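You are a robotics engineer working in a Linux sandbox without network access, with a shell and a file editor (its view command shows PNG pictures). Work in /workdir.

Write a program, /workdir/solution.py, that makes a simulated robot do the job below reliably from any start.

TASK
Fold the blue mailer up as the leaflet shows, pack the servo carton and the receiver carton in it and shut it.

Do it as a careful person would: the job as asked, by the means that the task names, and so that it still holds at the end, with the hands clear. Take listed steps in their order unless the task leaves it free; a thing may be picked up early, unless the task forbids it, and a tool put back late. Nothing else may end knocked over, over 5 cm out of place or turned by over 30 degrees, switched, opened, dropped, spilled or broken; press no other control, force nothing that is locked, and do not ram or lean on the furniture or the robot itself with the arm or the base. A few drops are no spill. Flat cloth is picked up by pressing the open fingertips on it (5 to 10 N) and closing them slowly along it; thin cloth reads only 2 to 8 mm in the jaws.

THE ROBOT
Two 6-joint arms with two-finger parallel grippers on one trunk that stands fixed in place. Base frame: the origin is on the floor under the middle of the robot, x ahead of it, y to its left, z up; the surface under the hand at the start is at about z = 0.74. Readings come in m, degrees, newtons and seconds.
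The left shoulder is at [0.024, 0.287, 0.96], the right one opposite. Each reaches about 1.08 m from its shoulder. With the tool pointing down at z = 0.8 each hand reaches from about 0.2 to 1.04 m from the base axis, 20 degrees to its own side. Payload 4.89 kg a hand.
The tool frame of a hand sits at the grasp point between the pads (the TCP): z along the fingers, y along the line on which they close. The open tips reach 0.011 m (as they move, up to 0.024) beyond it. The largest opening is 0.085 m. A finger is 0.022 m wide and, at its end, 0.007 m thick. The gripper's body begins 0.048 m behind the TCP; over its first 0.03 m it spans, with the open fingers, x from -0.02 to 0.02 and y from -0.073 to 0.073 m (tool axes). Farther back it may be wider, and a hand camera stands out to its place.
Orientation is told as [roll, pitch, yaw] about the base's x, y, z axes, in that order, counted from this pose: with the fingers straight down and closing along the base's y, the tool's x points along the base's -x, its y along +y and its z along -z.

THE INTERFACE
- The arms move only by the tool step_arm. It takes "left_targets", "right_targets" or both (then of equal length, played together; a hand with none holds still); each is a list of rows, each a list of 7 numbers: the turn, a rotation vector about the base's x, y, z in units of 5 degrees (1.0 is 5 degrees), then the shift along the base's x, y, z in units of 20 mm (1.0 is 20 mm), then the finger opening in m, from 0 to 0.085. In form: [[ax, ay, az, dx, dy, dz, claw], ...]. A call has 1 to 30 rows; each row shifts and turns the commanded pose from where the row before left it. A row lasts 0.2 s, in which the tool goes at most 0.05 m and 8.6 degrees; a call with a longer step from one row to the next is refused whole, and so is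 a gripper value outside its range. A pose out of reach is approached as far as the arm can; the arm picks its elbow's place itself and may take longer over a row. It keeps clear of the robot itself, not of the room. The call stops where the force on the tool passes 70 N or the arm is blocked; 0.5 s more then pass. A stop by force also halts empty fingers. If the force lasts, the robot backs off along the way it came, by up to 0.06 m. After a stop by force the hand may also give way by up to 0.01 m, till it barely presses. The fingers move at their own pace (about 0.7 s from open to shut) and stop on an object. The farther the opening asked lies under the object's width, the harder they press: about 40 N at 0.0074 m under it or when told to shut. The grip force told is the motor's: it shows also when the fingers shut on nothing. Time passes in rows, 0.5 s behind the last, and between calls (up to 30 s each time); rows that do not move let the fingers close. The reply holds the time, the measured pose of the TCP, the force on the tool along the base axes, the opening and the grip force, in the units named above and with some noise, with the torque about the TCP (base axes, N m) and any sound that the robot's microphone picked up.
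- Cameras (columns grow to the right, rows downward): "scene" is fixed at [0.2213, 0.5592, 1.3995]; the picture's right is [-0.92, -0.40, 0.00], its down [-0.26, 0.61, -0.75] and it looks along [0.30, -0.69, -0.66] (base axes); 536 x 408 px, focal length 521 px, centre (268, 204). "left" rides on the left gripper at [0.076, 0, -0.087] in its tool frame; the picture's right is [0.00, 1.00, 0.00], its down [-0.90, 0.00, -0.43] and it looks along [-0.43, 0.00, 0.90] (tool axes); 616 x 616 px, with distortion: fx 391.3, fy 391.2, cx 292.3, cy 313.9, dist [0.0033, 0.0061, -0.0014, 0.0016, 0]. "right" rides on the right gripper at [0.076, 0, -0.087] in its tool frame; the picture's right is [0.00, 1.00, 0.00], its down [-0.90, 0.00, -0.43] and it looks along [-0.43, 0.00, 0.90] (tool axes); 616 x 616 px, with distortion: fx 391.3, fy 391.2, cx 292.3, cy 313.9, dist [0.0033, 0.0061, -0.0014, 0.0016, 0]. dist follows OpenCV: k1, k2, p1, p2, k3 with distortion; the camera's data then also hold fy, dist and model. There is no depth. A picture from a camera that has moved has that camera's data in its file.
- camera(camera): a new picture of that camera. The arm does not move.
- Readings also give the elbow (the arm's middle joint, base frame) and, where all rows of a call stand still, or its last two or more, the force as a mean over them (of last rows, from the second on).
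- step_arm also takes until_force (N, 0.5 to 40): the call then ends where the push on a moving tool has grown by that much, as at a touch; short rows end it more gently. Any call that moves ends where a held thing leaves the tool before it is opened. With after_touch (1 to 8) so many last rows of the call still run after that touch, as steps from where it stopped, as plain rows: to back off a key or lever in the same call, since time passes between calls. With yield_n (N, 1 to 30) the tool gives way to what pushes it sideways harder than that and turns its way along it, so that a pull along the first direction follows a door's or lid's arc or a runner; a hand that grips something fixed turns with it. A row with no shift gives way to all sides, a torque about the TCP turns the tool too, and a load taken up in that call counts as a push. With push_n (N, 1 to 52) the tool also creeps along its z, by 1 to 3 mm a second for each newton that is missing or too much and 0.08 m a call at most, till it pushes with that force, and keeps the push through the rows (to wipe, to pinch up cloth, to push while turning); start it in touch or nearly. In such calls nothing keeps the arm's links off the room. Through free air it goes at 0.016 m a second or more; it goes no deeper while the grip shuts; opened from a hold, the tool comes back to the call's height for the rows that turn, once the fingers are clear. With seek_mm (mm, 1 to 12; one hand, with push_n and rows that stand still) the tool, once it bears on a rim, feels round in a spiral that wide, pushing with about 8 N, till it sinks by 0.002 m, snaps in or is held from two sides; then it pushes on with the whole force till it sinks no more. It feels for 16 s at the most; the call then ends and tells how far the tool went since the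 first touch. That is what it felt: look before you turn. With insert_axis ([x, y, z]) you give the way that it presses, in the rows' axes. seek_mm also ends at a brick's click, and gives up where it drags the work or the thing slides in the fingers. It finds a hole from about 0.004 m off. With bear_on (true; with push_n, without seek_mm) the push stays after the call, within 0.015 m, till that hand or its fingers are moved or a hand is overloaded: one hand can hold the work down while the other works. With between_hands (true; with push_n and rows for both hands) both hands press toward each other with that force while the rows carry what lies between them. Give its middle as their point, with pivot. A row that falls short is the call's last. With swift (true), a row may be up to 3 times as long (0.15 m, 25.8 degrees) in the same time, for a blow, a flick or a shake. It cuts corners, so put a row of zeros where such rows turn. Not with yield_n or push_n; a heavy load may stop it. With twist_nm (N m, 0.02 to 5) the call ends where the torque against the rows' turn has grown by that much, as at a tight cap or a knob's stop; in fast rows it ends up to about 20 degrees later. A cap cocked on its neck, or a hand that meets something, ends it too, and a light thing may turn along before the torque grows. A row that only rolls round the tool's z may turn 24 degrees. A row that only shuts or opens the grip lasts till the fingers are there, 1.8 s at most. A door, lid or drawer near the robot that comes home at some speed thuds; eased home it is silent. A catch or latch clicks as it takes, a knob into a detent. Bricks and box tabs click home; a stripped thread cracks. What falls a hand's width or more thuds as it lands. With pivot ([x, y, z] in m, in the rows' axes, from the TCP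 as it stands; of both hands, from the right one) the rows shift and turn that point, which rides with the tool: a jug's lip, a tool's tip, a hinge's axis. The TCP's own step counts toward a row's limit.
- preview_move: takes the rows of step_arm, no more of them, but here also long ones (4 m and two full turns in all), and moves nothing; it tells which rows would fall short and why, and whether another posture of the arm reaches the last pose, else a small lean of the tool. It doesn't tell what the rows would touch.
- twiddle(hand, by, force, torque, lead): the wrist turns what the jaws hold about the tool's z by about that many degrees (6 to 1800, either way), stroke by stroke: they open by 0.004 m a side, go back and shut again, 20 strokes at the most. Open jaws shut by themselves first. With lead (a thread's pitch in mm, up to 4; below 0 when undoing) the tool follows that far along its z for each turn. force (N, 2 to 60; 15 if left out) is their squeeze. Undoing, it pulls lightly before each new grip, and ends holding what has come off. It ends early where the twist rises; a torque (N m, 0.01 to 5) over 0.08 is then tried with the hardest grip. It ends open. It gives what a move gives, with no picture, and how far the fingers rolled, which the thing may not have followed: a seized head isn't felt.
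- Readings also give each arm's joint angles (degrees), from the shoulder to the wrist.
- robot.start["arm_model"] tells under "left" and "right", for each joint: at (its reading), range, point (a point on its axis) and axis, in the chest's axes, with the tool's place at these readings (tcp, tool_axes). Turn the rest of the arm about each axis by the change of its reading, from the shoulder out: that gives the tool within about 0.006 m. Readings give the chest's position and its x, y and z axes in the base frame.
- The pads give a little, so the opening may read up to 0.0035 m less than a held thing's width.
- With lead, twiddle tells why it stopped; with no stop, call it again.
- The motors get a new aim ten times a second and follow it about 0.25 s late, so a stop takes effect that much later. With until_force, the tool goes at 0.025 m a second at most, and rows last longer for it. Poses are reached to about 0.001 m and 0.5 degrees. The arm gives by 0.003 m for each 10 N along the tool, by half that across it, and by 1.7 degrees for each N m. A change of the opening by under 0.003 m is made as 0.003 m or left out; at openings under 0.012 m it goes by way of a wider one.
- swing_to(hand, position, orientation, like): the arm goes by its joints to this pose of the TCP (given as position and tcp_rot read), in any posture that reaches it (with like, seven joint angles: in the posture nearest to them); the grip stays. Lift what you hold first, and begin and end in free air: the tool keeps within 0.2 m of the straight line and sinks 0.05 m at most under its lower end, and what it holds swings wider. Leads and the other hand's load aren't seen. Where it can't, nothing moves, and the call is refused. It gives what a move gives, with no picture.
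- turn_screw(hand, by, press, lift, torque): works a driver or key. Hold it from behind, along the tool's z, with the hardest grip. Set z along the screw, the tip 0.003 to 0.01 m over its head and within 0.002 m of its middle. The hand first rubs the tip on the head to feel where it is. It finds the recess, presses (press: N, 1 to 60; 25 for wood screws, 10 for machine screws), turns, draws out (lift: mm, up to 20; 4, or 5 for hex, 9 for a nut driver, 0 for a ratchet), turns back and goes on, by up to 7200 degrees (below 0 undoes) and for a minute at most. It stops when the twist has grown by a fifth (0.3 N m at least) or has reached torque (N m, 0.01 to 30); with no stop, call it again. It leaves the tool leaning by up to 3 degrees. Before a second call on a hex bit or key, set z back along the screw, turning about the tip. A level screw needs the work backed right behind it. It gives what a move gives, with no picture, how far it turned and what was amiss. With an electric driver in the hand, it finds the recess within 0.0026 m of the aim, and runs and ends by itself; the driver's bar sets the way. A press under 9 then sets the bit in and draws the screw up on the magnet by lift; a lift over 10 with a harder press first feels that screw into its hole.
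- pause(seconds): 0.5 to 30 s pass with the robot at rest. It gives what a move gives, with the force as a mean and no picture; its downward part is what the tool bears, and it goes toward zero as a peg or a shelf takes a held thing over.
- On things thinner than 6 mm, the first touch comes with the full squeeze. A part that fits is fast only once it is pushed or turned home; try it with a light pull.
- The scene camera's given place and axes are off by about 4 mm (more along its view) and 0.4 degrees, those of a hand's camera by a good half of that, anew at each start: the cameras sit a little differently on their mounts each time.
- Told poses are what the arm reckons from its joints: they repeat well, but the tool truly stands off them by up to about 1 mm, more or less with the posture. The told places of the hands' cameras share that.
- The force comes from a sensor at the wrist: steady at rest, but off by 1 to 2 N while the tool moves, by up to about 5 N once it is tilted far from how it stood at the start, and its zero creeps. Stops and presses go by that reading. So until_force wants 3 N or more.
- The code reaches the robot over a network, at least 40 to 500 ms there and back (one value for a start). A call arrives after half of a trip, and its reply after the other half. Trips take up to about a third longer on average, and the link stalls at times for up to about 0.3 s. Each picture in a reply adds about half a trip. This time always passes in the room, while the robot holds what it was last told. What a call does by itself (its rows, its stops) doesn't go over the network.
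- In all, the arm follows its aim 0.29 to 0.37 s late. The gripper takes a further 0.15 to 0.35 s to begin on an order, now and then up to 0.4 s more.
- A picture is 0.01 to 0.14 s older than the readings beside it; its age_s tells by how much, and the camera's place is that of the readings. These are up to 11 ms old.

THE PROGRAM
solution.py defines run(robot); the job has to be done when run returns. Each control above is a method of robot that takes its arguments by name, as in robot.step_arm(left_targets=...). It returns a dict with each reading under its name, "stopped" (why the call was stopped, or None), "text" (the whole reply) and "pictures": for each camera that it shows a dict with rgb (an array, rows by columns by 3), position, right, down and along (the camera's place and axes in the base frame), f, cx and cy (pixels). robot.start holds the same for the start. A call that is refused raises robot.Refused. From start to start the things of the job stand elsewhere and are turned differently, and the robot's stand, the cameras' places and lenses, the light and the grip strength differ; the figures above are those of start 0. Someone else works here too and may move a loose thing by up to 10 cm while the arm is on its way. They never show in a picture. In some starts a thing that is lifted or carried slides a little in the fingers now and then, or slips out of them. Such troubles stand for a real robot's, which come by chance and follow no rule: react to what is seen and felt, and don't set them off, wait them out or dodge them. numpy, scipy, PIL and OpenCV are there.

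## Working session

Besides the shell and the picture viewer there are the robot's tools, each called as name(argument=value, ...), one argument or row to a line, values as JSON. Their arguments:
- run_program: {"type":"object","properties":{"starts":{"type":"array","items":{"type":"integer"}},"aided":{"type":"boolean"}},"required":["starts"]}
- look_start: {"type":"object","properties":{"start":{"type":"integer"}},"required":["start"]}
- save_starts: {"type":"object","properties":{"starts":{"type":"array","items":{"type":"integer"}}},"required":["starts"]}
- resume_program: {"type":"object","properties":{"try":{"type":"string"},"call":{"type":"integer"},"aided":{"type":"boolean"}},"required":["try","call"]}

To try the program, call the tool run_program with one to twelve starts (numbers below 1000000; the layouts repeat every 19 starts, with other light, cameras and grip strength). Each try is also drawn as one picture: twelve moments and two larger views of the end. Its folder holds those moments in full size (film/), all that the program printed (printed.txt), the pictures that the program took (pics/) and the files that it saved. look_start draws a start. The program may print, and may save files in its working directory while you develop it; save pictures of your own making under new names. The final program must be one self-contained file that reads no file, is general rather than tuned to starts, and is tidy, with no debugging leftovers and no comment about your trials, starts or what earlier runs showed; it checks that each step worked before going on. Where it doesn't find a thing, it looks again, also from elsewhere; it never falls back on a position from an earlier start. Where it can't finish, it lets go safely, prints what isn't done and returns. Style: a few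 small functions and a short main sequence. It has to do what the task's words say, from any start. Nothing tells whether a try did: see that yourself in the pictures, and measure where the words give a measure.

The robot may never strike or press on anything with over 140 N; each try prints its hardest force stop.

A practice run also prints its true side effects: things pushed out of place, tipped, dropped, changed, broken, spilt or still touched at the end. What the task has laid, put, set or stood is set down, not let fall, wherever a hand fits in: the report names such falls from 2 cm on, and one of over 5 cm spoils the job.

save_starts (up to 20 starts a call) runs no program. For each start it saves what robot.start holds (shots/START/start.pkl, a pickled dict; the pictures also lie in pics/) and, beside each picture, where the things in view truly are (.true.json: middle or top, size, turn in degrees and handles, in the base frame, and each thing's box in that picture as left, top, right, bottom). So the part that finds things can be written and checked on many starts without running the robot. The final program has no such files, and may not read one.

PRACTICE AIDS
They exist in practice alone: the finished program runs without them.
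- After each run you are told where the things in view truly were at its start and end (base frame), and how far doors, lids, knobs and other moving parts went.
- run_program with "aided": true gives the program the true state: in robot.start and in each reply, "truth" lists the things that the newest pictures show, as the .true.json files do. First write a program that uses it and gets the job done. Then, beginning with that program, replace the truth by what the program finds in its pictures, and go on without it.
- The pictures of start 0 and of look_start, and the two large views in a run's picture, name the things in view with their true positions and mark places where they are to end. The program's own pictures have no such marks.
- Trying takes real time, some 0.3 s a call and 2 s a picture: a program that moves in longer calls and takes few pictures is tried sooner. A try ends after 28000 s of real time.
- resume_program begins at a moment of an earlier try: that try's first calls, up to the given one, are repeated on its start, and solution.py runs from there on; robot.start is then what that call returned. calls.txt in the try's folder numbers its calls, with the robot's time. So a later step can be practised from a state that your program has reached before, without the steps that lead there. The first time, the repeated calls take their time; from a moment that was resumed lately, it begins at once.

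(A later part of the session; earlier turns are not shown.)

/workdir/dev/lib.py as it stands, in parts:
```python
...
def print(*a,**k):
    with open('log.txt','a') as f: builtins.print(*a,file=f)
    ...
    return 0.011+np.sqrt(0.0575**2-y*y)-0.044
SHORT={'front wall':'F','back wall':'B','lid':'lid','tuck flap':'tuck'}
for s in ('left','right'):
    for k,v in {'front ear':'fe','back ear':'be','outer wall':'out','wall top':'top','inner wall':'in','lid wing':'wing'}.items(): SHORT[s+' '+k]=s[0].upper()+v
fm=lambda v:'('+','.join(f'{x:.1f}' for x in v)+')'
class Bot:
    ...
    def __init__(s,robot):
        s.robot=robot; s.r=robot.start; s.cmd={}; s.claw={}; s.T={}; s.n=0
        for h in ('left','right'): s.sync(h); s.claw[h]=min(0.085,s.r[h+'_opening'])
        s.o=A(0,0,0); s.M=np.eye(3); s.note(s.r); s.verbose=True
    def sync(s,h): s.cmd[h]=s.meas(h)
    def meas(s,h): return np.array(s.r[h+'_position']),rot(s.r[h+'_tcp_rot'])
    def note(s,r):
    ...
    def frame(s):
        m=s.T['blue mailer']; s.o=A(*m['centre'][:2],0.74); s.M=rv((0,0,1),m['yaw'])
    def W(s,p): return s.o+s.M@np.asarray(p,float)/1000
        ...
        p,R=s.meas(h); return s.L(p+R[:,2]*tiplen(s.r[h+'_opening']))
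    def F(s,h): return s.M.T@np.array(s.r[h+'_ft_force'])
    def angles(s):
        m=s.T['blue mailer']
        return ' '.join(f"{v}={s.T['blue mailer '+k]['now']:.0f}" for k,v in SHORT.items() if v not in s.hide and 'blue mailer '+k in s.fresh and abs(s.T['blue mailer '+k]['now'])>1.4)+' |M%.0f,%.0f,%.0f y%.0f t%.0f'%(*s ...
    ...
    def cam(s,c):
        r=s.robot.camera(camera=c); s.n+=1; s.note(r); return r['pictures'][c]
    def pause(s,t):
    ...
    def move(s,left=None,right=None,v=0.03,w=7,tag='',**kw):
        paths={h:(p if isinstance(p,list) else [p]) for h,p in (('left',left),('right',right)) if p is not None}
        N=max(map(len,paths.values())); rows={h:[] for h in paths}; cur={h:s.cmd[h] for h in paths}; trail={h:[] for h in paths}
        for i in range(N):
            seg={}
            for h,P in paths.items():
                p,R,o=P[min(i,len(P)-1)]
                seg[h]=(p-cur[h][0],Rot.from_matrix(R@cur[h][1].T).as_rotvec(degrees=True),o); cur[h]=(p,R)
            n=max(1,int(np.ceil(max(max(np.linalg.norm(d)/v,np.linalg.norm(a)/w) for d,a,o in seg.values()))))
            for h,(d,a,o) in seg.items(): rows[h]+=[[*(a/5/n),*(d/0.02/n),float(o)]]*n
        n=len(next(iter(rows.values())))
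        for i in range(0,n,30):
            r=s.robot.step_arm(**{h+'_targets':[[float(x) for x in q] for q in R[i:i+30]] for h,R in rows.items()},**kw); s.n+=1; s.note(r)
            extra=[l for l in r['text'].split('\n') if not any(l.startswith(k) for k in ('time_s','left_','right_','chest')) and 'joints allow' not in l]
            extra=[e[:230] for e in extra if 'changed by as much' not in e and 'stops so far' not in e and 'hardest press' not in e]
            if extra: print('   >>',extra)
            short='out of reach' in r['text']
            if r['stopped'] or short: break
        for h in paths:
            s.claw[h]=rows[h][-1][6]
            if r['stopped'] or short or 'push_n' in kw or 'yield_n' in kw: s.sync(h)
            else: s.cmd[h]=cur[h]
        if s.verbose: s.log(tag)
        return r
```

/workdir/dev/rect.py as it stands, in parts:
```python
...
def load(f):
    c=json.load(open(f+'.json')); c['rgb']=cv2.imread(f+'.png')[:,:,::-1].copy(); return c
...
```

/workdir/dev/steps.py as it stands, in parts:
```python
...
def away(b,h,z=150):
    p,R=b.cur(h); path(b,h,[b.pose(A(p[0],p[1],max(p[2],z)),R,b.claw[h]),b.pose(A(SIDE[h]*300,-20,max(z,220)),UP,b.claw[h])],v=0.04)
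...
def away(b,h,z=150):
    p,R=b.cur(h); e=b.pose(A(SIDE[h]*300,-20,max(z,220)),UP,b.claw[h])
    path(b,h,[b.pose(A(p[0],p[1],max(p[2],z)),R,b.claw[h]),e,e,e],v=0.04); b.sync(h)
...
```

```bash
cd /workdir; cat > dev/main.py <<'E'
"""Folds the blue mailer from its flat blank, packs the two cartons and shuts it.

Lengths are in mm, angles in degrees, forces in N.  The bench frame has its origin
on the table top, x to the robot's right, y away from the robot and z up.  Paths are
written in the frame of the thing worked on; the mailer's y points toward its lid.
"""
import re

import cv2
import numpy as np
from scipy.spatial.transform import Rotation

X, Y, Z = np.eye(3)
BENCH = np.stack([-Y, X, Z], 1)            # the bench's axes in the robot's base frame
TABLE_TOP = 740 * Z
SIDE = {"left": -1, "right": 1}
OTHER = {"left": "right", "right": "left"}
OPEN = 85
CARTONS = {"servo carton": ("yellow", (58, 36, 18)), "receiver carton": ("red", (52, 34, 17))}


class Trouble(Exception):
    """A step did not go as planned."""


# ---------------------------------------------------------------- geometry

def vec(*values):
    return np.array(values, float)


def unit(v):
    return v / np.linalg.norm(v)


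def sin(angle):
    return np.sin(np.radians(angle))


def cos(angle):
    return np.cos(np.radians(angle))


def wrap(angle):
    return (angle + 180) % 360 - 180


def turn(axis, angle):
    return Rotation.from_rotvec(axis * angle, degrees=True).as_matrix()


def turn_between(before, after):
    return Rotation.from_matrix(after @ before.T).as_rotvec(degrees=True)


def span(first, last, step=4):
    return np.linspace(first, last, int(np.ceil(abs(last - first) / step)) + 1)


def pointing(way, camera):
    """Tool axes with the fingers along `way` and the hand's camera toward `camera`."""
    z = unit(way)
    x = unit(camera - z * (camera @ z))
    return np.stack([x, np.cross(z, x), z], 1)


def leaning(toward, tilt, camera=-Y):
    """Tool axes with the fingers down and the wrist tilted toward a level direction."""
    return pointing(-Z * cos(tilt) - unit(toward) * sin(tilt), camera)


def upright(camera=-Y):
    return pointing(-Z, camera)


def tip_length(opening):
    """How far the fingertips reach beyond the TCP."""
    return np.sqrt(57.5 ** 2 - (opening / 2 - 5.5) ** 2) - 33


def tip_bulge(axes, way):
    """How far the shut fingertips stand out from their middle along `way`."""
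    return max(way @ axes @ vec(x, y * half, -back) for x in (-11, 11) for y in (-1, 1)
               for half, back in ((6.5, 0), (12.5, 6)))


# ---------------------------------------------------------------- models of the things

def mailer_panels():
    """name: (panel it hangs on, way out from its crease, place of the crease, flat outline)."""
    def mirrored(*points):
        return [(s * x, y) for x, y in points for s in (-1, 1)]

    panels = {
        "base": (None, Y, 0, mirrored((98.2, -56.5), (98.2, 56.5))),
        "front": ("base", -Y, 56.5, mirrored((95, -56.5), (95, -119))),
        "back": ("base", Y, 56.5, mirrored((95, 56.5), (95, 119.3))),
        "lid": ("back", Y, 119.3, mirrored((87, 119.3), (87, 229.1))),
        "tuck": ("lid", Y, 229.1, mirrored((82, 229.1), (82, 268), (79.6, 277), (73, 283.6), (64, 286))),
    }
    ear = [(95, 58), (146.5, 58), (146.5, 101), (122, 116), (95, 117.5)]
    wing = [(87, 122), (100, 125), (110, 131), (120, 140), (130, 153), (140, 168), (140, 203), (87, 222)]
    for side, s in SIDE.items():
        for name, parent, crease, outline in (
                ("front ear", "front", 95, [(x, -y) for x, y in ear]),
                ("back ear", "back", 95, ear),
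                ("wing", "lid", 87, wing),
                ("outer", "base", 98.2, [(x, y) for x in (98.2, 161.3) for y in (-56.5, 56.5)]),
                ("top", side + " outer", 161.3, [(x, y) for x in (161.3, 168) for y in (-54, 54)]),
                ("inner", side + " top", 168, [(168, -53), (168, 53), (228, -50), (228, 50)])):
            panels[f"{side} {name}"] = (parent, s * X, crease, [(s * x, y) for x, y in outline])
    return panels


PANELS = mailer_panels()


def middle(thing):
    return vec(thing["x"], thing["y"], 0)


def mailer_solids(mailer):
    """The corners of each panel in the bench frame; `mailer` holds x, y, yaw and fold angles."""
    placed, solids = {None: (turn(Z, mailer["yaw"]), middle(mailer))}, []
    for name, (parent, out, crease, outline) in PANELS.items():
        axes, origin = placed[parent]
        fold, hinge = turn(np.cross(out, Z), mailer.get(name, 0)), out * crease + 1.5 * Z
        axes, origin = placed[name] = axes @ fold, origin + axes @ (hinge - fold @ hinge)
        solids.append(np.array([(x, y, z) for x, y in outline for z in (0, 3)]) @ axes.T + origin)
    return solids


def carton_solids(carton):
    corners = np.array([(x, y, z) for x in (-0.5, 0.5) for y in (-0.5, 0.5) for z in (0, 1)])
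    return [corners * carton["size"] @ turn(Z, carton["yaw"]).T + middle(carton)]


# ---------------------------------------------------------------- seeing

class View:
    """A hand camera's picture, sorted by colour, with the camera's place in the bench frame."""

    def __init__(self, picture, mount_error):
        self.picture, self.mount_error = picture, mount_error
        self.place = BENCH.T @ (1000 * np.array(picture["position"]) - TABLE_TOP)
        self.axes = BENCH.T @ np.stack([picture[k] for k in ("right", "down", "along")], 1)
        rgb = cv2.GaussianBlur(np.asarray(picture["rgb"], np.float32), (0, 0), 0.7) + 4
        red, green, blue = np.log(rgb).transpose(2, 0, 1)
        warmth = red - blue
        self.colour = {"blue": warmth < -0.1, "yellow": (green - blue > 1.1) & (red - green < 0.5),
                       "red": red - green > 0.6}
        tan = (warmth > 0.25) & (warmth < 1) & (red > 4.4)
        usual = np.median(warmth[tan]) if tan.any() else 0.45
        self.colour["table"] = (warmth > usual - 0.12) & (warmth < 1) & (red > 4.2)

    def pixels(self, points):
        """Where points of the bench frame show in the picture."""
        place = self.place + self.axes @ self.mount_error[:3]
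        seen = (points - place) @ self.axes @ turn(self.mount_error[3:], 0.1)
        x, y = (seen[..., i] / np.maximum(seen[..., 2], 20) for i in (0, 1))
        x, y = np.clip(x, -3, 3), np.clip(y, -3, 3)
        k1, k2, p1, p2, _ = self.picture["dist"]
        r = np.minimum(x * x + y * y, 2)
        gain = 1 + k1 * r + k2 * r * r
        u = x * gain + 2 * p1 * x * y + p2 * (r + 2 * x * x)
        v = y * gain + 2 * p2 * x * y + p1 * (r + 2 * y * y)
        return np.stack([self.picture["f"] * u + self.picture["cx"],
                         self.picture["fy"] * v + self.picture["cy"]], -1)

    def sample(self, colour, points):
        """Whether each point of a grid shows in that colour."""
        where = self.pixels(points).astype(np.float32)
        return cv2.remap(self.colour[colour].astype(np.uint8), where, None, cv2.INTER_NEAREST) > 0

    def expect(self, shape):
        """Sets the silhouette to match; what is neither it nor bare table may hide it."""
        known = cv2.morphologyEx((shape | self.colour["table"]).astype(np.uint8), cv2.MORPH_CLOSE,
                                 np.ones((5, 5), np.uint8))
        self.shape, self.known = shape.astype(np.float32), known.astype(np.float32)

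    def mismatch(self, solids, shrink):
        """The blurred difference between the solids' silhouette and the one seen."""
        drawn = np.zeros(self.shape.shape, np.uint8)
        for solid in solids:
            hull = cv2.convexHull(np.int32(16 * self.pixels(solid)))
            cv2.fillConvexPoly(drawn, hull, 255, cv2.LINE_AA, 4)
        difference = (drawn * np.float32(1 / 255) - self.shape) * self.known
        small = cv2.resize(difference, None, fx=1 / shrink, fy=1 / shrink, interpolation=cv2.INTER_AREA)
        return cv2.GaussianBlur(small, (0, 0), 1).ravel()


def minimise(residual, values, step, rounds=8):
    """Damped Gauss-Newton; returns the best values found and their squared residual."""
    error = residual(values)
    for _ in range(rounds):
        slopes = np.stack([(residual(values + d) - error) / step for d in step * np.eye(len(values))], 1)
        curvature, gradient = slopes.T @ slopes, slopes.T @ error
        change = -np.linalg.solve(curvature + 0.01 / step ** 2 * np.eye(len(values)), gradient)
        change /= max(1, np.abs(change).max() / (8 * step))
        for share in (2, 1, 0.4):
            tried = residual(values + share * change)
            if tried @ tried < error @ error:
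                values, error = values + share * change, tried
                break
        else:
            break
    return values, float(error @ error)


def fit(views, solids, thing, folds=()):
    """Moves a model and the named folds until its silhouette matches; returns (cost, thing)."""
    for shrink, free in ((14, ()), (7, folds), (4, folds)):
        names = ("x", "y", "yaw", *free)

        def residual(values):
            model = solids({**thing, **dict(zip(names, values))})
            return np.concatenate([view.mismatch(model, shrink) for view in views])

        values, cost = minimise(residual, np.array([thing.get(n, 0.0) for n in names]), shrink / 7)
        thing = {**thing, **dict(zip(names, values))}
    return cost, thing


def agreement(views, solids):
    """The share of a model's unhidden silhouette that shows in the expected colour."""
    missing = sum(view.mismatch(solids, 4).clip(0).sum() for view in views)
    unexplained = sum(-view.mismatch(solids, 4).clip(None, 0).sum() for view in views)
    shown = sum(view.shape.sum() / 16 for view in views) - unexplained
    return shown / (shown + missing + 50)


CELL = 5
GRID = np.stack(np.meshgrid(np.arange(-700, 700, CELL), np.arange(150, 1050, CELL), [0.0]), -1)[:, :, 0]


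def top_map(views, colour, height=0):
    return np.any([view.sample(colour, GRID + height * Z) for view in views], 0).astype(np.uint8)


def biggest_patch(mask):
    count, labels, stats, _ = cv2.connectedComponentsWithStats(mask)
    return labels == 1 + np.argmax(stats[1:, cv2.CC_STAT_AREA]) if count > 1 else mask > 0


def grown(mask, by):
    return cv2.distanceTransform(np.uint8(mask == 0), cv2.DIST_L2, 5) * CELL <= by


def find_blank(views):
    """The flat blank's pose, by trying its outline in every turn over the blue seen from above."""
    blue = biggest_patch(top_map(views, "blue")).astype(np.float32)
    scene = np.pad(blue - top_map(views, "table"), 60)
    best = (-np.inf,)
    for yaw in range(-180, 180, 5):
        outline = np.zeros((121, 121), np.float32)
        for solid in mailer_solids({"x": 60 * CELL, "y": 60 * CELL, "yaw": yaw}):
            cv2.fillConvexPoly(outline, cv2.convexHull(np.int32(solid[:, :2] / CELL + 0.5)), 1)
        _, score, _, (column, row) = cv2.minMaxLoc(cv2.matchTemplate(scene, outline, cv2.TM_CCORR))
        best = max(best, (score / outline.sum(), *GRID[row, column, :2], yaw))
    return dict(zip(("x", "y", "yaw"), best[1:])) if best[0] > 0.6 else None


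def spot_carton(views, name):
    """The rough place of a carton, or None."""
    patch = biggest_patch(grown(top_map(views, CARTONS[name][0], 12), 10).astype(np.uint8))
    return GRID[patch].mean(0) if patch.sum() * CELL ** 2 > 2200 else None


def measure_carton(view, name):
    """The pose and size of a carton that shows whole in a near view, or None."""
    colour, (length, width, height) = CARTONS[name]
    spot = spot_carton([view], name)
    if spot is None:
        return None
    near = biggest_patch(cv2.dilate(view.colour[colour].astype(np.uint8), np.ones((15, 15), np.uint8)))
    shape = np.zeros(near.shape, np.uint8)
    cv2.fillConvexPoly(shape, cv2.convexHull(cv2.findNonZero(np.uint8(near & view.colour[colour]))), 1)
    view.expect(shape > 0)
    view.known = np.maximum(view.known, view.colour["blue"])
    guesses = [{"x": spot[0], "y": spot[1], "yaw": yaw, "size": size} for yaw in (-60, 0, 60)
               for size in ((width, length, height), (height, length, width), (height, width, length))]
    _, carton = min((fit([view], carton_solids, guess) for guess in guesses), key=lambda f: f[0])
    carton["yaw"] = wrap(2 * carton["yaw"]) / 2
    return carton if agreement([view], carton_solids(carton)) > 0.8 else None


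# ---------------------------------------------------------------- the robot

class Cell:
    """The two hands, and what is known of the bench.  A pose is (TCP, axes, opening)."""

    def __init__(self, robot):
        self.robot, self.reading = robot, robot.start
        self.aim = {hand: self.measured(hand, OPEN) for hand in SIDE}
        self.mount_error = {hand: np.zeros(6) for hand in SIDE}
        self.origin, self.axes = np.zeros(3), np.eye(3)
        self.mailer, self.cartons = None, {}
        self.free_table = self.near_edge = self.far_edge = None

    def work_on(self, thing):
        self.origin, self.axes = middle(thing), turn(Z, thing["yaw"])

    def measured(self, hand, opening):
        axes = Rotation.from_euler("xyz", self.reading[hand + "_tcp_rot"], degrees=True).as_matrix()
        place = 1000 * np.array(self.reading[hand + "_position"]) - TABLE_TOP
        return BENCH.T @ place, BENCH.T @ axes @ np.diag([-1, 1, -1]), opening

    def force(self, hand):
        return self.axes.T @ BENCH.T @ self.reading[hand + "_ft_force"]

    def opening(self, hand):
        return 1000 * self.reading[hand + "_opening"]

    def pose(self, tip, axes, opening=0, tip_at=None):
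        """The pose that puts the middle of the fingertips, as at opening `tip_at`, at `tip`."""
        axes = self.axes @ axes
        length = tip_length(opening if tip_at is None else tip_at)
        return self.origin + self.axes @ tip - axes[:, 2] * length, axes, opening

    def tip(self, hand):
        """The commanded place of the fingertips and the tool's axes, in the working frame."""
        place, axes, opening = self.aim[hand]
        return self.axes.T @ (place + axes[:, 2] * tip_length(opening) - self.origin), self.axes.T @ axes

    def view(self, hand):
        return View(self.robot.camera(camera=hand)["pictures"][hand], self.mount_error[hand])

    def pause(self, seconds):
        self.reading = self.robot.pause(seconds=seconds)

    def send(self, tracks, **options):
        """Plays one call's worth of poses."""
        rows = {}
        for hand, track in tracks.items():
            rows[hand + "_targets"] = [
                [float(v) for v in (*BENCH @ turn_between(a[1], b[1]) / 5, *BENCH @ (b[0] - a[0]) / 20,
                                    b[2] / 1000)] for a, b in zip([self.aim[hand]] + track, track)]
        self.reading = self.robot.step_arm(**rows, **options)
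        self.aim.update({hand: track[-1] for hand, track in tracks.items()})

    def move(self, paths, speed=30, **options):
        """Takes hands through lists of poses at `speed` a row; True if a touch ended the move."""
        tracks = {hand: [self.aim[hand]] for hand in paths}
        for i in range(max(map(len, paths.values()))):
            legs = {hand: (tracks[hand][-1], path[min(i, len(path) - 1)]) for hand, path in paths.items()}
            rows = max(1, *(int(np.ceil(max(np.linalg.norm(b[0] - a[0]) / speed,
                                            np.linalg.norm(turn_between(a[1], b[1])) / 7)))
                            for a, b in legs.values()))
            for hand, (a, b) in legs.items():
                tracks[hand] += [(a[0] + (b[0] - a[0]) * t, turn(turn_between(a[1], b[1]), t) @ a[1], b[2])
                                 for t in np.arange(1, rows + 1) / rows]
        row, rows = 1, len(next(iter(tracks.values())))
        while row < rows:
            self.send({hand: track[row:row + 30] for hand, track in tracks.items()}, **options)
            stop = self.reading["stopped"] or ("out of reach" if "out of reach" in self.reading["text"] else "")
            if not stop:
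                row += 30
                continue
            wanted = dict(self.aim)
            self.aim = {hand: self.measured(hand, wanted[hand][2]) for hand in SIDE}
            if "left the tool" not in stop:
                if "until_force" in options:
                    return True
                raise Trouble(stop)
            row += int(re.search(r"stopped in row (\d+)", self.reading["text"]).group(1))
            wanted.update({hand: track[min(row, rows) - 1] for hand, track in tracks.items()})
            self.move({hand: [pose] for hand, pose in wanted.items()}, speed=5)
        return False

    def follow(self, hand, poses, speed=30, **options):
        return self.move({hand: poses}, speed, **options)

    def go(self, hand, tips, axes=None, opening=None, speed=30, **options):
        axes = self.tip(hand)[1] if axes is None else axes
        opening = self.aim[hand][2] if opening is None else opening
        return self.follow(hand, [self.pose(tip, axes, opening) for tip in tips], speed, **options)

    def shift(self, hand, by, speed=30, **options):
        return self.go(hand, [self.tip(hand)[0] + by] * 2, speed=speed, **options)

    def jaws(self, hand, opening):
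        self.follow(hand, [(*self.aim[hand][:2], opening)] * 2)


def press(cell, hand, way, force, zero, stiffness, stride, steps=10):
    """Steps along `way` until the hand pushes with `force`; True if it does."""
    for _ in range(steps):
        missing = force + (cell.force(hand) - zero) @ way
        if abs(missing) < max(1, 0.1 * force):
            return True
        cell.shift(hand, way * np.clip(missing / stiffness, -stride, stride))
    return False


def hold_down(cell, hand, x, y, axes):
    """Pins the card to the table with the shut fingertips."""
    cell.go(hand, [vec(x, y, 110), vec(x, y, 14), vec(x, y, 14)], axes, 0)
    zero = cell.force(hand)
    cell.go(hand, [vec(x, y, -6)] * 2, speed=5)
    if not press(cell, hand, -Z, 35, zero, 2.6, 10, steps=4):
        raise Trouble("no firm hold on the card")


def beside(cell, hand, offset, axes, opening):
    """A pose on the hand's own side of the mailer, square to the bench."""
    tip = middle(cell.mailer) + offset * vec(SIDE[hand], 1, 1)
    return tip - axes[:, 2] * tip_length(opening), axes, opening


def stand_by(cell, hand):
    return beside(cell, hand, vec(280, -20, 220), upright(), cell.aim[hand][2])


def withdraw(cell, hands=SIDE):
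    """Lifts the hands straight off the work and takes them to its sides."""
    paths = {}
    for hand in hands:
        place, axes, opening = cell.aim[hand]
        rise = max(0, 150 - cell.tip(hand)[0][2])
        paths[hand] = [(place + rise * Z, axes, opening), stand_by(cell, hand)]
    cell.move(paths, speed=40)


def look(cell, hands=SIDE, expected=None):
    """Measures the mailer's pose anew, and the folds for which an angle is expected."""
    expected = expected or {}
    withdraw(cell, hands)
    for offset in (vec(170, 0, 330), vec(200, -50, 400)):
        cell.move({hand: [beside(cell, hand, offset, leaning(SIDE[hand] * X, 27), OPEN)] * 3
                   for hand in hands}, speed=40)
        views = [cell.view(hand) for hand in hands]
        for view in views:
            view.expect(view.colour["blue"])
        guesses = [cell.mailer] + [{**cell.mailer, **expected}] * bool(expected)
        _, found = min((fit(views, mailer_solids, guess, tuple(expected)) for guess in guesses),
                       key=lambda f: f[0])
        if agreement(views, mailer_solids(found)) > 0.85:
            break
    else:
        raise Trouble("the mailer is not to be seen")
    cell.move({hand: [stand_by(cell, hand)] for hand in hands}, speed=40)
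    cell.mailer = found
    cell.work_on(found)


# ---------------------------------------------------------------- the bench

def survey(cell):
    """Finds the blank, the cartons and the free table from high above."""
    views = []
    for x, y in ((250, 400), (250, 650), (120, 520), (400, 520)):
        cell.move({hand: [cell.pose(vec(s * x, y, 430), upright(), OPEN)] * 3 for hand, s in SIDE.items()}, 40)
        views += [cell.view(hand) for hand in SIDE]
        cell.mailer = find_blank(views)
        cell.cartons = {name: spot_carton(views, name) for name in CARTONS}
        if len(views) > 2 and cell.mailer and all(spot is not None for spot in cell.cartons.values()):
            break
    else:
        raise Trouble("the blank or a carton is not to be seen")
    covered = grown(biggest_patch(top_map(views, "blue")), 15)
    table = biggest_patch(cv2.morphologyEx(top_map(views, "table"), cv2.MORPH_OPEN, np.ones((3, 3), np.uint8)))
    cell.near_edge = GRID[np.argmax(table.sum(1) * CELL > 300), 0, 1]
    for spot in cell.cartons.values():
        covered |= np.linalg.norm(GRID - spot, axis=2) < 60
    cell.free_table = ~grown(~grown(table | covered, 10), 10) & (GRID[..., 1] >= cell.near_edge)
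    ahead = ~cell.free_table & (np.abs(GRID[..., 0]) < 200) & (GRID[..., 1] > cell.near_edge + 150)
    cell.far_edge = GRID[ahead, 1].min(initial=1000)


def calibrate(cell):
    """Finds how each camera sits on its mount, from views of the flat blank all round."""
    for hand, s in SIDE.items():
        cell.move({h: [beside(cell, h, vec(330, 0, 350), upright(), OPEN)] for h in SIDE}, speed=40)
        views = []
        for offset, axes in ((vec(170, 0, 330), leaning(s * X, 27)),
                             (vec(0, 0, 280), upright(s * X)),
                             (vec(0, 0, 280), upright()),
                             (vec(0, 0, 280), upright(-s * X))):
            cell.follow(hand, [beside(cell, hand, offset, axes, OPEN)] * 3, speed=40)
            views.append(cell.view(hand))
    cell.move({h: [beside(cell, h, vec(330, 0, 350), upright(), OPEN)] for h in SIDE}, speed=40)


def work_place(cell, room):
    """Where the mailer's base is to lie, with `room` behind it."""
    return vec(0, max(cell.near_edge + 70, min(cell.far_edge - room, 560)), 0)


# ---------------------------------------------------------------- the cartons

def approach_carton(cell, name):
    """Brings the nearer hand over a carton, following it if it has moved; returns both."""
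    spot = cell.cartons[name]
    hand = "right" if spot[0] > cell.mailer["x"] else "left"
    for offset in (vec(0, 10, 170), vec(0, 20, 330), vec(0, -120, 330), vec(0, 140, 330)):
        cell.work_on({"x": spot[0], "y": spot[1], "yaw": 0})
        cell.go(hand, [offset] * 3, upright(), OPEN)
        carton = measure_carton(cell.view(hand), name)
        while carton:
            cell.work_on(carton)
            cell.cartons[name] = middle(carton)
            cell.go(hand, [vec(0, 0, carton["size"][2] + 55)] * 3, upright(), OPEN)
            before, carton = carton, measure_carton(cell.view(hand), name)
            if carton and np.linalg.norm(middle(carton) - middle(before)) < 10:
                carton["yaw"] = before["yaw"] + wrap(2 * (carton["yaw"] - before["yaw"])) / 2
                cell.work_on(carton)
                return hand, carton
    raise Trouble(f"the {name} is not to be seen")


def gripping(cell, hand):
    return cell.reading[hand + "_finger_force"] > 4


def carry_carton(cell, name, frame, spot):
    """Takes a carton by its long sides and sets it down at `spot` of `frame`."""
    hand, carton = approach_carton(cell, name)
    width, _, height = carton["size"]
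    grip, low = width - 1.5, max(4, height - 16)
    cell.follow(hand, [cell.pose(vec(0, 0, height + 12), upright(), width + 24, grip)] * 2)
    if cell.follow(hand, [cell.pose(vec(0, 0, low), upright(), width + 24, grip)], speed=5, until_force=8):
        raise Trouble(f"a finger met the {name}")
    cell.jaws(hand, grip)
    cell.shift(hand, 85 * Z, speed=12)
    cell.work_on(frame)
    if gripping(cell, hand):
        cell.go(hand, [spot + vec(0, 0, low + 85), spot + vec(0, 0, low + 12)], upright(), speed=15)
    if not gripping(cell, hand):
        raise Trouble(f"the {name} slipped out of the fingers")
    cell.go(hand, [spot + (low - 2) * Z], speed=2, until_force=4)
    cell.cartons[name] = cell.origin + cell.axes @ spot * vec(1, 1, 0)
    cell.jaws(hand, width + 7)
    cell.shift(hand, 90 * Z, speed=15)


def clear_bench(cell):
    """Sets the cartons aside, out of the way of the blank and the hands."""
    for name in CARTONS:
        busy = np.zeros(GRID.shape[:2], bool)
        for centre, reach in ((middle(cell.mailer), 380), (work_place(cell, 360), 440),
                              (work_place(cell, 290), 440)):
            busy |= np.linalg.norm(GRID - centre, axis=2) < reach
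        distance = np.linalg.norm(GRID - cell.cartons[name], axis=2)
        if not busy.flat[distance.argmin()]:
            continue
        distance[busy | grown(~cell.free_table, 70) | (GRID[..., 1] > 720)] = np.inf
        x, y, _ = GRID.reshape(-1, 3)[distance.argmin()]
        attempt(cell, lambda: carry_carton(cell, name, {"x": x, "y": y, "yaw": 0}, np.zeros(3)))
        withdraw(cell)


def pack(cell):
    for name in CARTONS:
        look(cell)
        spot = vec(27 * np.sign(cell.cartons[name][0] - cell.mailer["x"]), -3, 3)
        attempt(cell, lambda: carry_carton(cell, name, cell.mailer, spot))
    withdraw(cell)


# ---------------------------------------------------------------- front and back wall

def meet_edge(cell, hand, edge, out, axes, force):
    """Sets the open hand's outer finger on the table and draws it against a panel's edge."""
    start = edge + out * (5 - OPEN / 2)
    cell.go(hand, [start + 30 * Z, start + 8 * Z, start + 8 * Z], axes, OPEN)
    zero = cell.force(hand)
    cell.go(hand, [start + 1.2 * Z] * 2, speed=4)
    press(cell, hand, -Z, 2.5, zero, 5, 1, steps=3)
    cell.shift(hand, -5 * out, speed=3)
    press(cell, hand, -out, force, zero, 3, 3, steps=6)
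    return cell.tip(hand)[0]


def pry_path(start, out, length, angles, tighten=0):
    """The arc on which a fingertip lifts a panel by its edge."""
    radii = length - tighten * np.minimum(1, angles / 25) ** 2
    return [start + out * (r * cos(a) - length) + Z * r * sin(a) for r, a in zip(radii, angles)]


def grab_front_wall(cell):
    """Pries the front wall up and takes it between the pads; returns the hand that has it."""
    yaw = wrap(cell.mailer["yaw"])
    hand = "right" if yaw > -5 else "left"
    s = SIDE[hand] if abs(yaw) < 90 else -SIDE[hand]
    holder = OTHER[hand]
    hold_down(cell, holder, -15 * s, 5, leaning(cell.axes.T @ X * SIDE[holder], 45, cell.axes.T @ -Y))
    look(cell, [hand])
    axes, angle = leaning(-Y, 3, s * X), cell.mailer.get("front", 0)
    cell.go(hand, [vec(35 * s, -80, 120)], axes, OPEN)
    if angle < 20:
        for force, top in ((13, 25), (10, 60)):
            start = meet_edge(cell, hand, vec(35 * s, -119, 0), -Y, axes, force)
            cell.go(hand, pry_path(start, -Y, 62.5, span(0, top, 2)), speed=10)
            if top < 60:
                cell.shift(hand, -15 * Y, speed=5)
    else:
        cell.go(hand, [vec(35 * s, -22 - 62.5 * cos(angle), 62.5 * sin(angle) - 14)])
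    cell.go(hand, [vec(35 * s, -30, min(58, cell.tip(hand)[0][2] + 4)), vec(35 * s, -30, 32)],
            upright(s * X), speed=8)
    cell.follow(hand, [cell.pose(vec(35 * s, -56.5, 34.5), upright(s * X))] * 4, speed=8)
    withdraw(cell, [holder])
    cell.mailer["front"] = 90
    check_wall_held(cell, hand)
    return hand


def check_wall_held(cell, hand):
    if not 1.5 < cell.opening(hand) < 6:
        raise Trouble("the front wall is not in the fingers")


def drag(cell, hand, goal):
    """Slides the held mailer to `goal` and turns its lid away from the robot."""
    place, axes, _ = cell.aim[hand]
    start, yaw = middle(cell.mailer), wrap(cell.mailer["yaw"])
    path = []
    for t in span(0, 1, 0.1)[1:]:
        centre = start + (goal - start) * t
        cell.mailer.update(x=centre[0], y=centre[1], yaw=yaw * (1 - t))
        cell.mailer["y"] -= max(0, np.vstack(mailer_solids(cell.mailer))[:, 1].max() + 25 - cell.far_edge)
        swing = turn(Z, -yaw * t)
        path.append((middle(cell.mailer) + swing @ (place - start), swing @ axes, 0))
    cell.follow(hand, path, speed=15)
    cell.work_on(cell.mailer)
    check_wall_held(cell, hand)


def tip_base(cell, hand):
    """Starts the back crease by tipping the base up while the back wall is held down."""
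    holder = OTHER[hand]
    s = SIDE[holder]
    look(cell, [holder])
    hold_down(cell, holder, 55 * s, 95, leaning(vec(0.8 * s, 0.6, 0), 45, vec(-0.8 * s, -0.6, 0)))
    tip, axes = cell.tip(hand)

    def tipped(angle):
        lean = turn(-X, max(0, angle - 60))
        crease = vec(0, 56.5 - 113 * cos(angle), 1.5 + 113 * sin(angle))
        return cell.pose(crease + lean @ (tip - vec(0, -56.5, 1.5)), lean @ axes)

    cell.follow(hand, [tipped(a) for a in span(0, 88)], speed=12)
    cell.pause(5)
    cell.follow(hand, [tipped(a) for a in span(88, 50)], speed=12)
    cell.go(holder, [cell.tip(holder)[0] + vec(20 * s, 15, 25), vec(300 * s, 120, 150)])
    withdraw(cell, [holder])
    cell.follow(hand, [tipped(a) for a in span(50, 0)], speed=12)
    cell.mailer["back"] = 52


def release_front_wall(cell, hand):
    tip, axes = cell.tip(hand)
    crease = vec(0, -56.5, 1.5)
    cell.follow(hand, [cell.pose(crease + turn(X, a) @ (tip - crease), turn(X, a) @ axes) for a in span(0, 30)])
    cell.jaws(hand, 50)
    cell.shift(hand, 60 * Z)


def start_creases(cell):
    """Brings the blank square before the robot, with both long walls half way up."""
    hand = grab_front_wall(cell)
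    drag(cell, hand, work_place(cell, 360))
    tip_base(cell, hand)
    drag(cell, hand, work_place(cell, 290))
    release_front_wall(cell, hand)


def crease_back_wall(cell, over):
    """Swings the back wall over by the lid's end, then bends it on close to its crease."""
    def at(angle, radius, drop=0):
        return vec(-15, 67.5, 1.5 - drop) + turn(X, angle) @ vec(0, radius, -1.5)

    def by_end(angle):
        inset = np.interp(angle, (40, 90, 165), (32, 23, 18))
        return at(angle, 228, inset) if angle < 90 else at(angle, 228 - inset)

    first = cell.mailer["back"] - 12
    hand = "right"
    cell.go(hand, [vec(150, -50, 300), vec(150, 260, 260), by_end(first) + vec(0, 15, 50), by_end(first)],
            upright(), 0)
    cell.go(hand, [by_end(a) for a in span(first, 135, 2.5)], speed=12)
    cell.go(hand, [at(135, 50)] + [at(a, 50) for a in span(135, over, 2.5)], speed=15)
    cell.pause(6)
    cell.go(hand, [at(a, 50) for a in span(over, 135)] + [by_end(a) for a in span(135, 78)], speed=15)
    cell.shift(hand, 70 * Z)


def crease_front_wall(cell, over):
    def at(angle):
        along = turn(-X, angle) @ vec(0, -(62.5 if angle < 90 else 50), -1.5)
        return vec(-25, -67.5, 1.5) + along - 14 * Z * (angle < 90)

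    first = cell.mailer["front"] - 13
    hand = "right"
    cell.go(hand, [vec(150, -100, 250), vec(-25, -130, 130), at(first)], upright(), 0)
    cell.go(hand, [at(a) for a in span(first, over, 2.5)], speed=12)
    cell.pause(6)
    cell.go(hand, [at(a) for a in span(over, 75)], speed=12)
    cell.shift(hand, 80 * Z)


def raise_walls(cell):
    look(cell)
    start_creases(cell)
    look(cell, expected={"front": 53, "back": 52})
    hold_down(cell, "left", -140, -20, leaning(-X, 45))
    look(cell, ["right"])
    crease_back_wall(cell, 163)
    look(cell, ["right"], {"back": 90})
    crease_front_wall(cell, 161)
    look(cell, expected={"front": 90, "back": 90})


# ---------------------------------------------------------------- ears and side walls

def hold_base(cell, hand):
    s = SIDE[hand]
    hold_down(cell, hand, 30 * s, -7, leaning(s * X, 20, s * X))


def fold_ear(cell, hand, end, over=155):
    """Sweeps an ear in over the base; `end` is 1 for the back wall's and -1 for the front wall's."""
    s = SIDE[hand]

    def at(angle, height):
        along, face = vec(s * cos(angle), -end * sin(angle), 0), vec(-s * sin(angle), -end * cos(angle), 0)
        skew = end * np.interp(angle, (0, 155), (10, -20 if end > 0 else 0))
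        axes = pointing(-vec(s * sin(50), np.tan(np.radians(skew)), cos(50)), -Y)
        return cell.pose(vec(95 * s, 56.5 * end, height) + 34 * along - face * (1.5 + tip_bulge(axes, face)), axes)

    inward = [at(a, np.interp(a, (70, 155), (26, 18))) for a in span(-55, over, 8)]
    place, axes, _ = inward[0]
    cell.follow(hand, [(place + cell.axes @ d, axes, 0) for d in (vec(80 * s, 0, 100), vec(40 * s, 0, 0), 0 * Z)])
    cell.follow(hand, inward, speed=12)
    cell.pause(5)
    cell.follow(hand, [at(a, np.interp(a, (100, 155), (14, 18))) for a in span(over, 65, 8)], speed=12)
    cell.shift(hand, vec(50 * s, 0, 60))


def fold_ears(cell):
    for hand in SIDE:
        hold_base(cell, OTHER[hand])
        look(cell, [hand])
        fold_ear(cell, hand, 1)
        fold_ear(cell, hand, -1)
        look(cell, expected={"front": 85, "back": 85, hand + " front ear": 88, hand + " back ear": 88})


def pry_side(cell, hand):
    """Lifts the side flap off the table, far enough for a finger to get under it."""
    out = SIDE[hand] * X
    axes = leaning(out, 3)
    cell.go(hand, [190 * out + 120 * Z], axes, OPEN)
    for force, tighten, top in ((7, 8, 25), (5, 12, 36)):
        start = meet_edge(cell, hand, 228 * out, out, axes, force)
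        cell.go(hand, pry_path(start, out, 129.8, span(0, top, 2.5), tighten), speed=12)
        cell.pause(2)
        down = span(top, 12, 6)
        cell.go(hand, [tip + out * 0.6 * (top - a)
                       for tip, a in zip(pry_path(start, out, 129.8, down, tighten), down)], speed=12)


def roll_side(cell, hand):
    """Raises the side flap, rolls it over the ears and presses its tabs home; True on their click."""
    s = SIDE[hand]

    def pad_at(x, z, opening=60):
        return cell.pose(vec(s * (x + opening / 2), -3, z), upright(), opening)

    def back_at(x, z):
        return pad_at(x + 12.5, z)

    def raised(angle):
        radius, drop = np.interp(angle, (7, 30), (129, 121)), np.interp(angle, (7, 30, 60), (14, 15, 20))
        return back_at(98.2 + radius * cos(angle) + 1.5 * sin(angle), max(3, 1.5 + radius * sin(angle) - drop))

    cell.follow(hand, [back_at(245, 30), back_at(240, 3), back_at(232, 3)])
    cell.follow(hand, [raised(a) for a in span(7, 90)]
                + [back_at(85, 100), back_at(70, 96), pad_at(70, 87), pad_at(60, 76)], speed=12)
    cell.follow(hand, [pad_at(56, 66), pad_at(56, 50, 54), pad_at(62, 34, 44), pad_at(62, 34, 44)], speed=8)
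    for pose in (pad_at(72, 24, 30), pad_at(82, 22, 19), pad_at(91, 22, 8)):
        cell.follow(hand, [pose] * 2, speed=8)
    cell.jaws(hand, 0)
    clicked = "click" in cell.reading["text"]
    for _ in range(5):
        if clicked or cell.force(hand)[2] > 48:
            break
        cell.shift(hand, -4 * Z, speed=4)
        clicked = "click" in cell.reading["text"]
    cell.jaws(hand, 30)
    return clicked


def lock_sides(cell):
    for hand in SIDE:
        hold_base(cell, OTHER[hand])
        look(cell, [hand])
        pry_side(cell, hand)
        clicked = roll_side(cell, hand)
        look(cell, expected={hand + " outer": 90, hand + " top": 81, hand + " inner": 98, "front": 90, "back": 90})
        if not clicked:
            raise Trouble("no click")


# ---------------------------------------------------------------- the lid

def hold_side_wall(cell, hand):
    axes = leaning(-Y, 30)
    spot = vec(95 * SIDE[hand], -15, 42)
    cell.follow(hand, [cell.pose(spot - axes[:, 2] * back, axes, 40, 0) for back in (110, 0, 0)])
    cell.jaws(hand, 0)
    cell.shift(hand, -3 * Z)


def release_side_wall(cell, hand):
    cell.jaws(hand, 40)
    cell.shift(hand, -100 * cell.tip(hand)[1][:, 2])


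def fold_tuck(cell, hand, over=82):
    """Takes the tuck flap by a corner and bends it forward."""
    s = SIDE[hand]

    def at(angle, opening=0, back=0):
        sway, bend = np.interp(angle, (0, 60), (0, 10)), turn(X, angle)
        crease = vec(0, 56.5 + 109.8 * sin(sway), 64.3 + 109.8 * cos(sway))
        axes = leaning(s * X, 45, s * X)
        return cell.pose(crease + bend @ (vec(50 * s, 0, 22) - axes[:, 2] * back), bend @ axes, opening, 0)

    cell.follow(hand, [at(0, 60, 90), at(0, 60), at(0, 60)])
    cell.jaws(hand, 0)
    cell.follow(hand, [at(a) for a in span(0, over, 6)])
    cell.pause(6)
    cell.follow(hand, [at(a) for a in span(over, 52, 6)])
    cell.jaws(hand, 40)
    cell.follow(hand, [at(52, 40, 90)])


def fold_wing(cell, hand, over=170):
    s = SIDE[hand]

    def at(angle):
        along, face = vec(s * cos(angle), -sin(angle), 0), vec(-s * sin(angle), -cos(angle), 0)
        skew = np.interp(angle, (0, 170), (10, -25))
        axes = pointing(-vec(s * sin(65), np.tan(np.radians(skew)), cos(65)), -Y)
        return cell.pose(vec(87 * s, 56.5, 120) + 42 * along - face * (1.5 + tip_bulge(axes, face)), axes)

    place, axes, _ = at(-25)
    cell.follow(hand, [(place + cell.axes @ d, axes, 0) for d in (vec(100 * s, -40, 80), vec(50 * s, 0, 0), 0 * Z)])
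    cell.follow(hand, [at(a) for a in span(-25, over, 8)], speed=12)
    cell.pause(5)
    cell.follow(hand, [at(a) for a in span(over, 70, 8)], speed=12)
    cell.shift(hand, 70 * s * X)


def fold_lid_flaps(cell):
    for hand in ("right", "left"):
        look(cell)
        hold_side_wall(cell, OTHER[hand])
        look(cell, [hand])
        if hand == "right":
            fold_tuck(cell, hand)
            look(cell, [hand], {"tuck": 47})
        fold_wing(cell, hand)
        release_side_wall(cell, OTHER[hand])
        look(cell, expected={hand + " wing": 92, "tuck": 47, "lid": 0})


def back_up(cell, hand):
    """Stands the fingertips behind the back wall, so that the box cannot slide away."""
    s = SIDE[hand]
    axes = leaning(vec(s, 1, 0), 55, vec(-s, -1, 0))
    spot = vec(0, 58.5 + tip_bulge(axes, -Y), 30)
    cell.go(hand, [vec(200 * s, 0, 230), vec(160 * s, 130, 130), spot + vec(20 * s, 30, 10), spot, spot], axes, 0)


def close_lid(cell, hand):
    """Steers the tuck flap in behind the front wall with one finger, then presses the lid with the other."""
    def front_finger(tip, tilt, opening=60):
        centre = tip + vec(0, cos(tilt), sin(tilt)) * opening / 2
        return cell.pose(centre, leaning(-Y, tilt, SIDE[hand] * X), opening)

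    def rear_finger(tip, tilt):
        return front_finger(tip - vec(0, cos(tilt), sin(tilt)) * OPEN, tilt, OPEN)

    def on_tuck(lid, tuck, tilt, radius):
        ridge = vec(0, 56.5 - 109.8 * sin(lid), 64.3 + 109.8 * cos(lid))
        clear = 1.5 + 7 * max(0, sin(90 + tilt - lid - tuck))
        return front_finger(ridge + turn(X, lid + tuck) @ vec(0, clear, radius), tilt)

    keys = np.array([(0, cell.mailer["tuck"] - 14, 0, 36), (0, 55, 0, 36), (5, 75, 0, 38), (10, 92, 0, 41),
                     (25, 98, 8, 42), (40, 104, 15, 42), (52, 109, 20, 42), (58, 111, 20, 42)])
    place, axes, opening = on_tuck(*keys[0])
    cell.follow(hand, [(place + cell.axes @ d, axes, opening) for d in (vec(0, -50, 80), 30 * Z, 0 * Z)])
    cell.follow(hand, [on_tuck(*(a + (b - a) * t)) for a, b in zip(keys, keys[1:])
                       for t in (0.25, 0.5, 0.75, 1, 1)], speed=12)
    for pose in (front_finger(vec(0, -47, 76), 14), front_finger(vec(0, -49, 71), 8),
                 rear_finger(vec(0, 5, 77), 3), rear_finger(vec(0, 2, 68), 0), rear_finger(vec(0, 1, 63), 0)):
        cell.follow(hand, [pose] * 2, speed=8)
    cell.pause(5)
    cell.shift(hand, 40 * Z, speed=5)


def shut(cell):
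    back_up(cell, "left")
    close_lid(cell, "right")
    cell.shift("left", vec(-30, 30, 20))
    look(cell, expected={"lid": 90, "tuck": 90})


# ---------------------------------------------------------------- the job

def let_go(cell):
    for hand in SIDE:
        cell.jaws(hand, min(OPEN, cell.opening(hand) + 20))
    withdraw(cell)


def attempt(cell, step, tries=3):
    """Runs a step; after trouble, lets go and runs it again."""
    for left in reversed(range(tries)):
        try:
            return step()
        except Trouble:
            if not left:
                raise
            let_go(cell)


STEPS = [survey, calibrate, clear_bench, raise_walls, fold_ears, lock_sides, pack, fold_lid_flaps, shut]


def run(robot):
    cell = Cell(robot)
    for step in STEPS:
        step(cell)
E
cat > dev/harness.py <<'E'
"""dev wrapper: logs, saves views with truth, optionally steers by truth"""
import sys,pickle,traceback,builtins,time,json
import numpy as np
import main as M
np.set_printoptions(suppress=True,precision=1)
def log(*a):
    with open('log.txt','a') as f: builtins.print(*a,file=f)
NAMES={'front wall':'front','back wall':'back','lid':'lid','tuck flap':'tuck'}
for s in ('left','right'):
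    for k,v in {'front ear':'front ear','back ear':'back ear','outer wall':'outer','wall top':'top','inner wall':'inner','lid wing':'wing'}.items(): NAMES[s+' '+k]=s+' '+v
short=lambda n:(n[0].upper()+''.join(w[0] for w in n.split()[1:]) if ' ' in n else n)
fm=lambda v:'('+','.join(f'{x:.1f}' for x in v)+')'
class H:
    truth={}; cartons={}; fresh=set(); n=0; steer=False; verbose=(); views=[]; cell=None; t=0; tilt=0
def note(r):
    H.t=r.get('time_s',H.t); t=r.get('truth') or []
    if isinstance(t,dict): t=t['things']
    for x in t:
        n=x['name']
        if n=='blue mailer':
            H.truth.update(x=-x['centre'][1]*1000,y=x['centre'][0]*1000,yaw=M.wrap(x['yaw']+90)); H.tilt=x['tilt']; H.fresh|={'x','y','yaw'}
        elif n[12:] in NAMES: H.truth[NAMES[n[12:]]]=x['now']; H.fresh.add(NAMES[n[12:]])
        elif n in M.CARTONS: H.cartons[n]=(-x['centre'][1]*1000,x['centre'][0]*1000,x['centre'][2]*1000-740,M.wrap(2*x['yaw'])/2,x['tilt'])
def state(m,only=None): return ' '.join(f'{short(k)}={v:.0f}' for k,v in m.items() if k not in('x','y','yaw') and abs(v)>1.4 and (only is None or k in only))
class Proxy:
    def __init__(s,robot): s.r=robot; s.start=robot.start; s.Refused=robot.Refused; note(robot.start)
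    def __getattr__(s,name):
        def call(**kw):
            if name!='camera': H.fresh=set()
            r=getattr(s.r,name)(**kw); H.n+=1; note(r)
            extra=[l[:200] for l in r['text'].split('\n') if not l.startswith(('time_s','left_','right_','chest')) and not any(k in l for k in ('joints allow','changed by as much','stops so far','hardest press'))]
            fr=[f.name for f in traceback.extract_stack() if f.filename.endswith('main.py') and f.name not in('send','move','follow','go','shift','jaws','run','attempt','<lambda>','<listcomp>')]
            if name!='camera' and extra: log(f'   #{H.n}','>'.join(fr[-2:]),extra)
            if name=='camera': H.views.append((kw['camera'],H.n,H.t,'>'.join(fr),dict(H.truth),set(H.fresh),dict(H.cartons)))
            elif any(v in fr for v in H.verbose) and fr[-1] not in ('look','withdraw'):
                c=H.cell; old=c.reading; c.reading=r; out=''
                for h in M.SIDE:
                    if h+'_targets' in kw or name=='pause':
                        p,R,_=c.measured(h,0); out+=f" {h[0]}{fm(c.axes.T@(p+R[:,2]*M.tip_length(c.opening(h))-c.origin))} F{fm(c.force(h))} o{c.opening(h):.1f} g{r[h+'_finger_force']:.0f}"
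                c.reading=old; log(f' #{H.n} {fr[-1]}{out}',state(H.truth,H.fresh))
            return r
        return call
def patch():
    look0=M.look; fit0=M.fit; agree0=M.agreement; mc0=M.measure_carton
    def agreement(views,solids):
        H.agree=agree0(views,solids); return 1 if H.steer and len(solids)>1 else H.agree
    M.agreement=agreement
    def look(cell,hands=M.SIDE,expected=None,**kw):
        t0=time.process_time(); look0(cell,hands,expected,**kw); m=cell.mailer; T=H.truth
        who=traceback.extract_stack()[-2].name
        if 'x' in T: err=f"err({m['x']-T['x']:.1f},{m['y']-T['y']:.1f},{M.wrap(m['yaw']-T['yaw']):.1f}) "+' '.join(f"{short(k)}{m[k]-T.get(k,0):+.0f}" for k in expected or ())+' | true '+state(T)
        else: err=state(m)
        log(f"#{H.n} t{H.t:.0f} look[{''.join(h[0] for h in hands)}] {who} ({m['x']:.0f},{m['y']:.0f},{m['yaw']:.0f}) a{H.agree:.2f} cpu{time.process_time()-t0:.0f}",err)
        if H.steer: cell.mailer.update(T); cell.work_on(cell.mailer)
        save(cell)
    M.look=look
    def measure_carton(view,name):
        t0=time.process_time(); c=mc0(view,name); T=H.cartons.get(name)
        if c is None: log(f'#{H.n} {name} not measured',T)
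        elif T: log(f"#{H.n} {name} {c['size']} a{H.agree:.2f} cpu{time.process_time()-t0:.0f} err({c['x']-T[0]:.1f},{c['y']-T[1]:.1f},{M.wrap(2*(c['yaw']-T[3]))/2:.0f}) true{fm(T)}")
        else: log(f"#{H.n} {name} {c['size']} a{H.agree:.2f} ({c['x']:.0f},{c['y']:.0f},{c['yaw']:.0f})")
        return c
    M.measure_carton=measure_carton
    init0=M.Cell.__init__
    def init(s,r): init0(s,r); H.cell=s
    M.Cell.__init__=init
    tinit=M.Trouble.__init__
    def trouble(s,*a): log(f'!! #{H.n} Trouble',*a,'in',traceback.extract_stack()[-2].name); tinit(s,*a)
    M.Trouble.__init__=trouble
def save(cell):
    pickle.dump({k:v for k,v in cell.__dict__.items() if k not in('robot','reading')},open(f'state_{H.n+H.n0}.pkl','wb'))
def run(robot,steer=False,verbose=(),steps=None,resume=None):
    H.steer=steer; H.verbose=verbose; H.n0=0; patch(); robot=Proxy(robot); t0=time.time()
    try:
        if steps is None: M.run(robot)
        else:
            cell=M.Cell(robot)
            if resume:
                cell.__dict__.update(pickle.load(open(resume,'rb'))); H.n=int(resume.split('_')[-1][:-4])
            for s in steps:
                (getattr(M,s) if isinstance(s,str) else s)(cell); save(cell)
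                log(f'== #{H.n} t{H.t:.0f} real{time.time()-t0:.0f} done',s if isinstance(s,str) else '')
                if s=='survey': log('edges',cell.near_edge,cell.far_edge,cell.mailer,cell.cartons)
    except Exception: log(traceback.format_exc()[-900:])
    pickle.dump(H.views,open('views.pkl','wb'))
E
cat > solution.py <<'E'
import sys; sys.path.insert(0,'/workdir/dev')
import harness
def run(robot):
    harness.run(robot,steer=True,verbose=('carry_carton',),steps=['survey','calibrate','clear_bench','raise_walls','fold_ears','lock_sides','pack','fold_lid_flaps','shut'])
E
python -c "import sys; sys.path.insert(0,'dev'); import harness"
```

```text
(no output)
```

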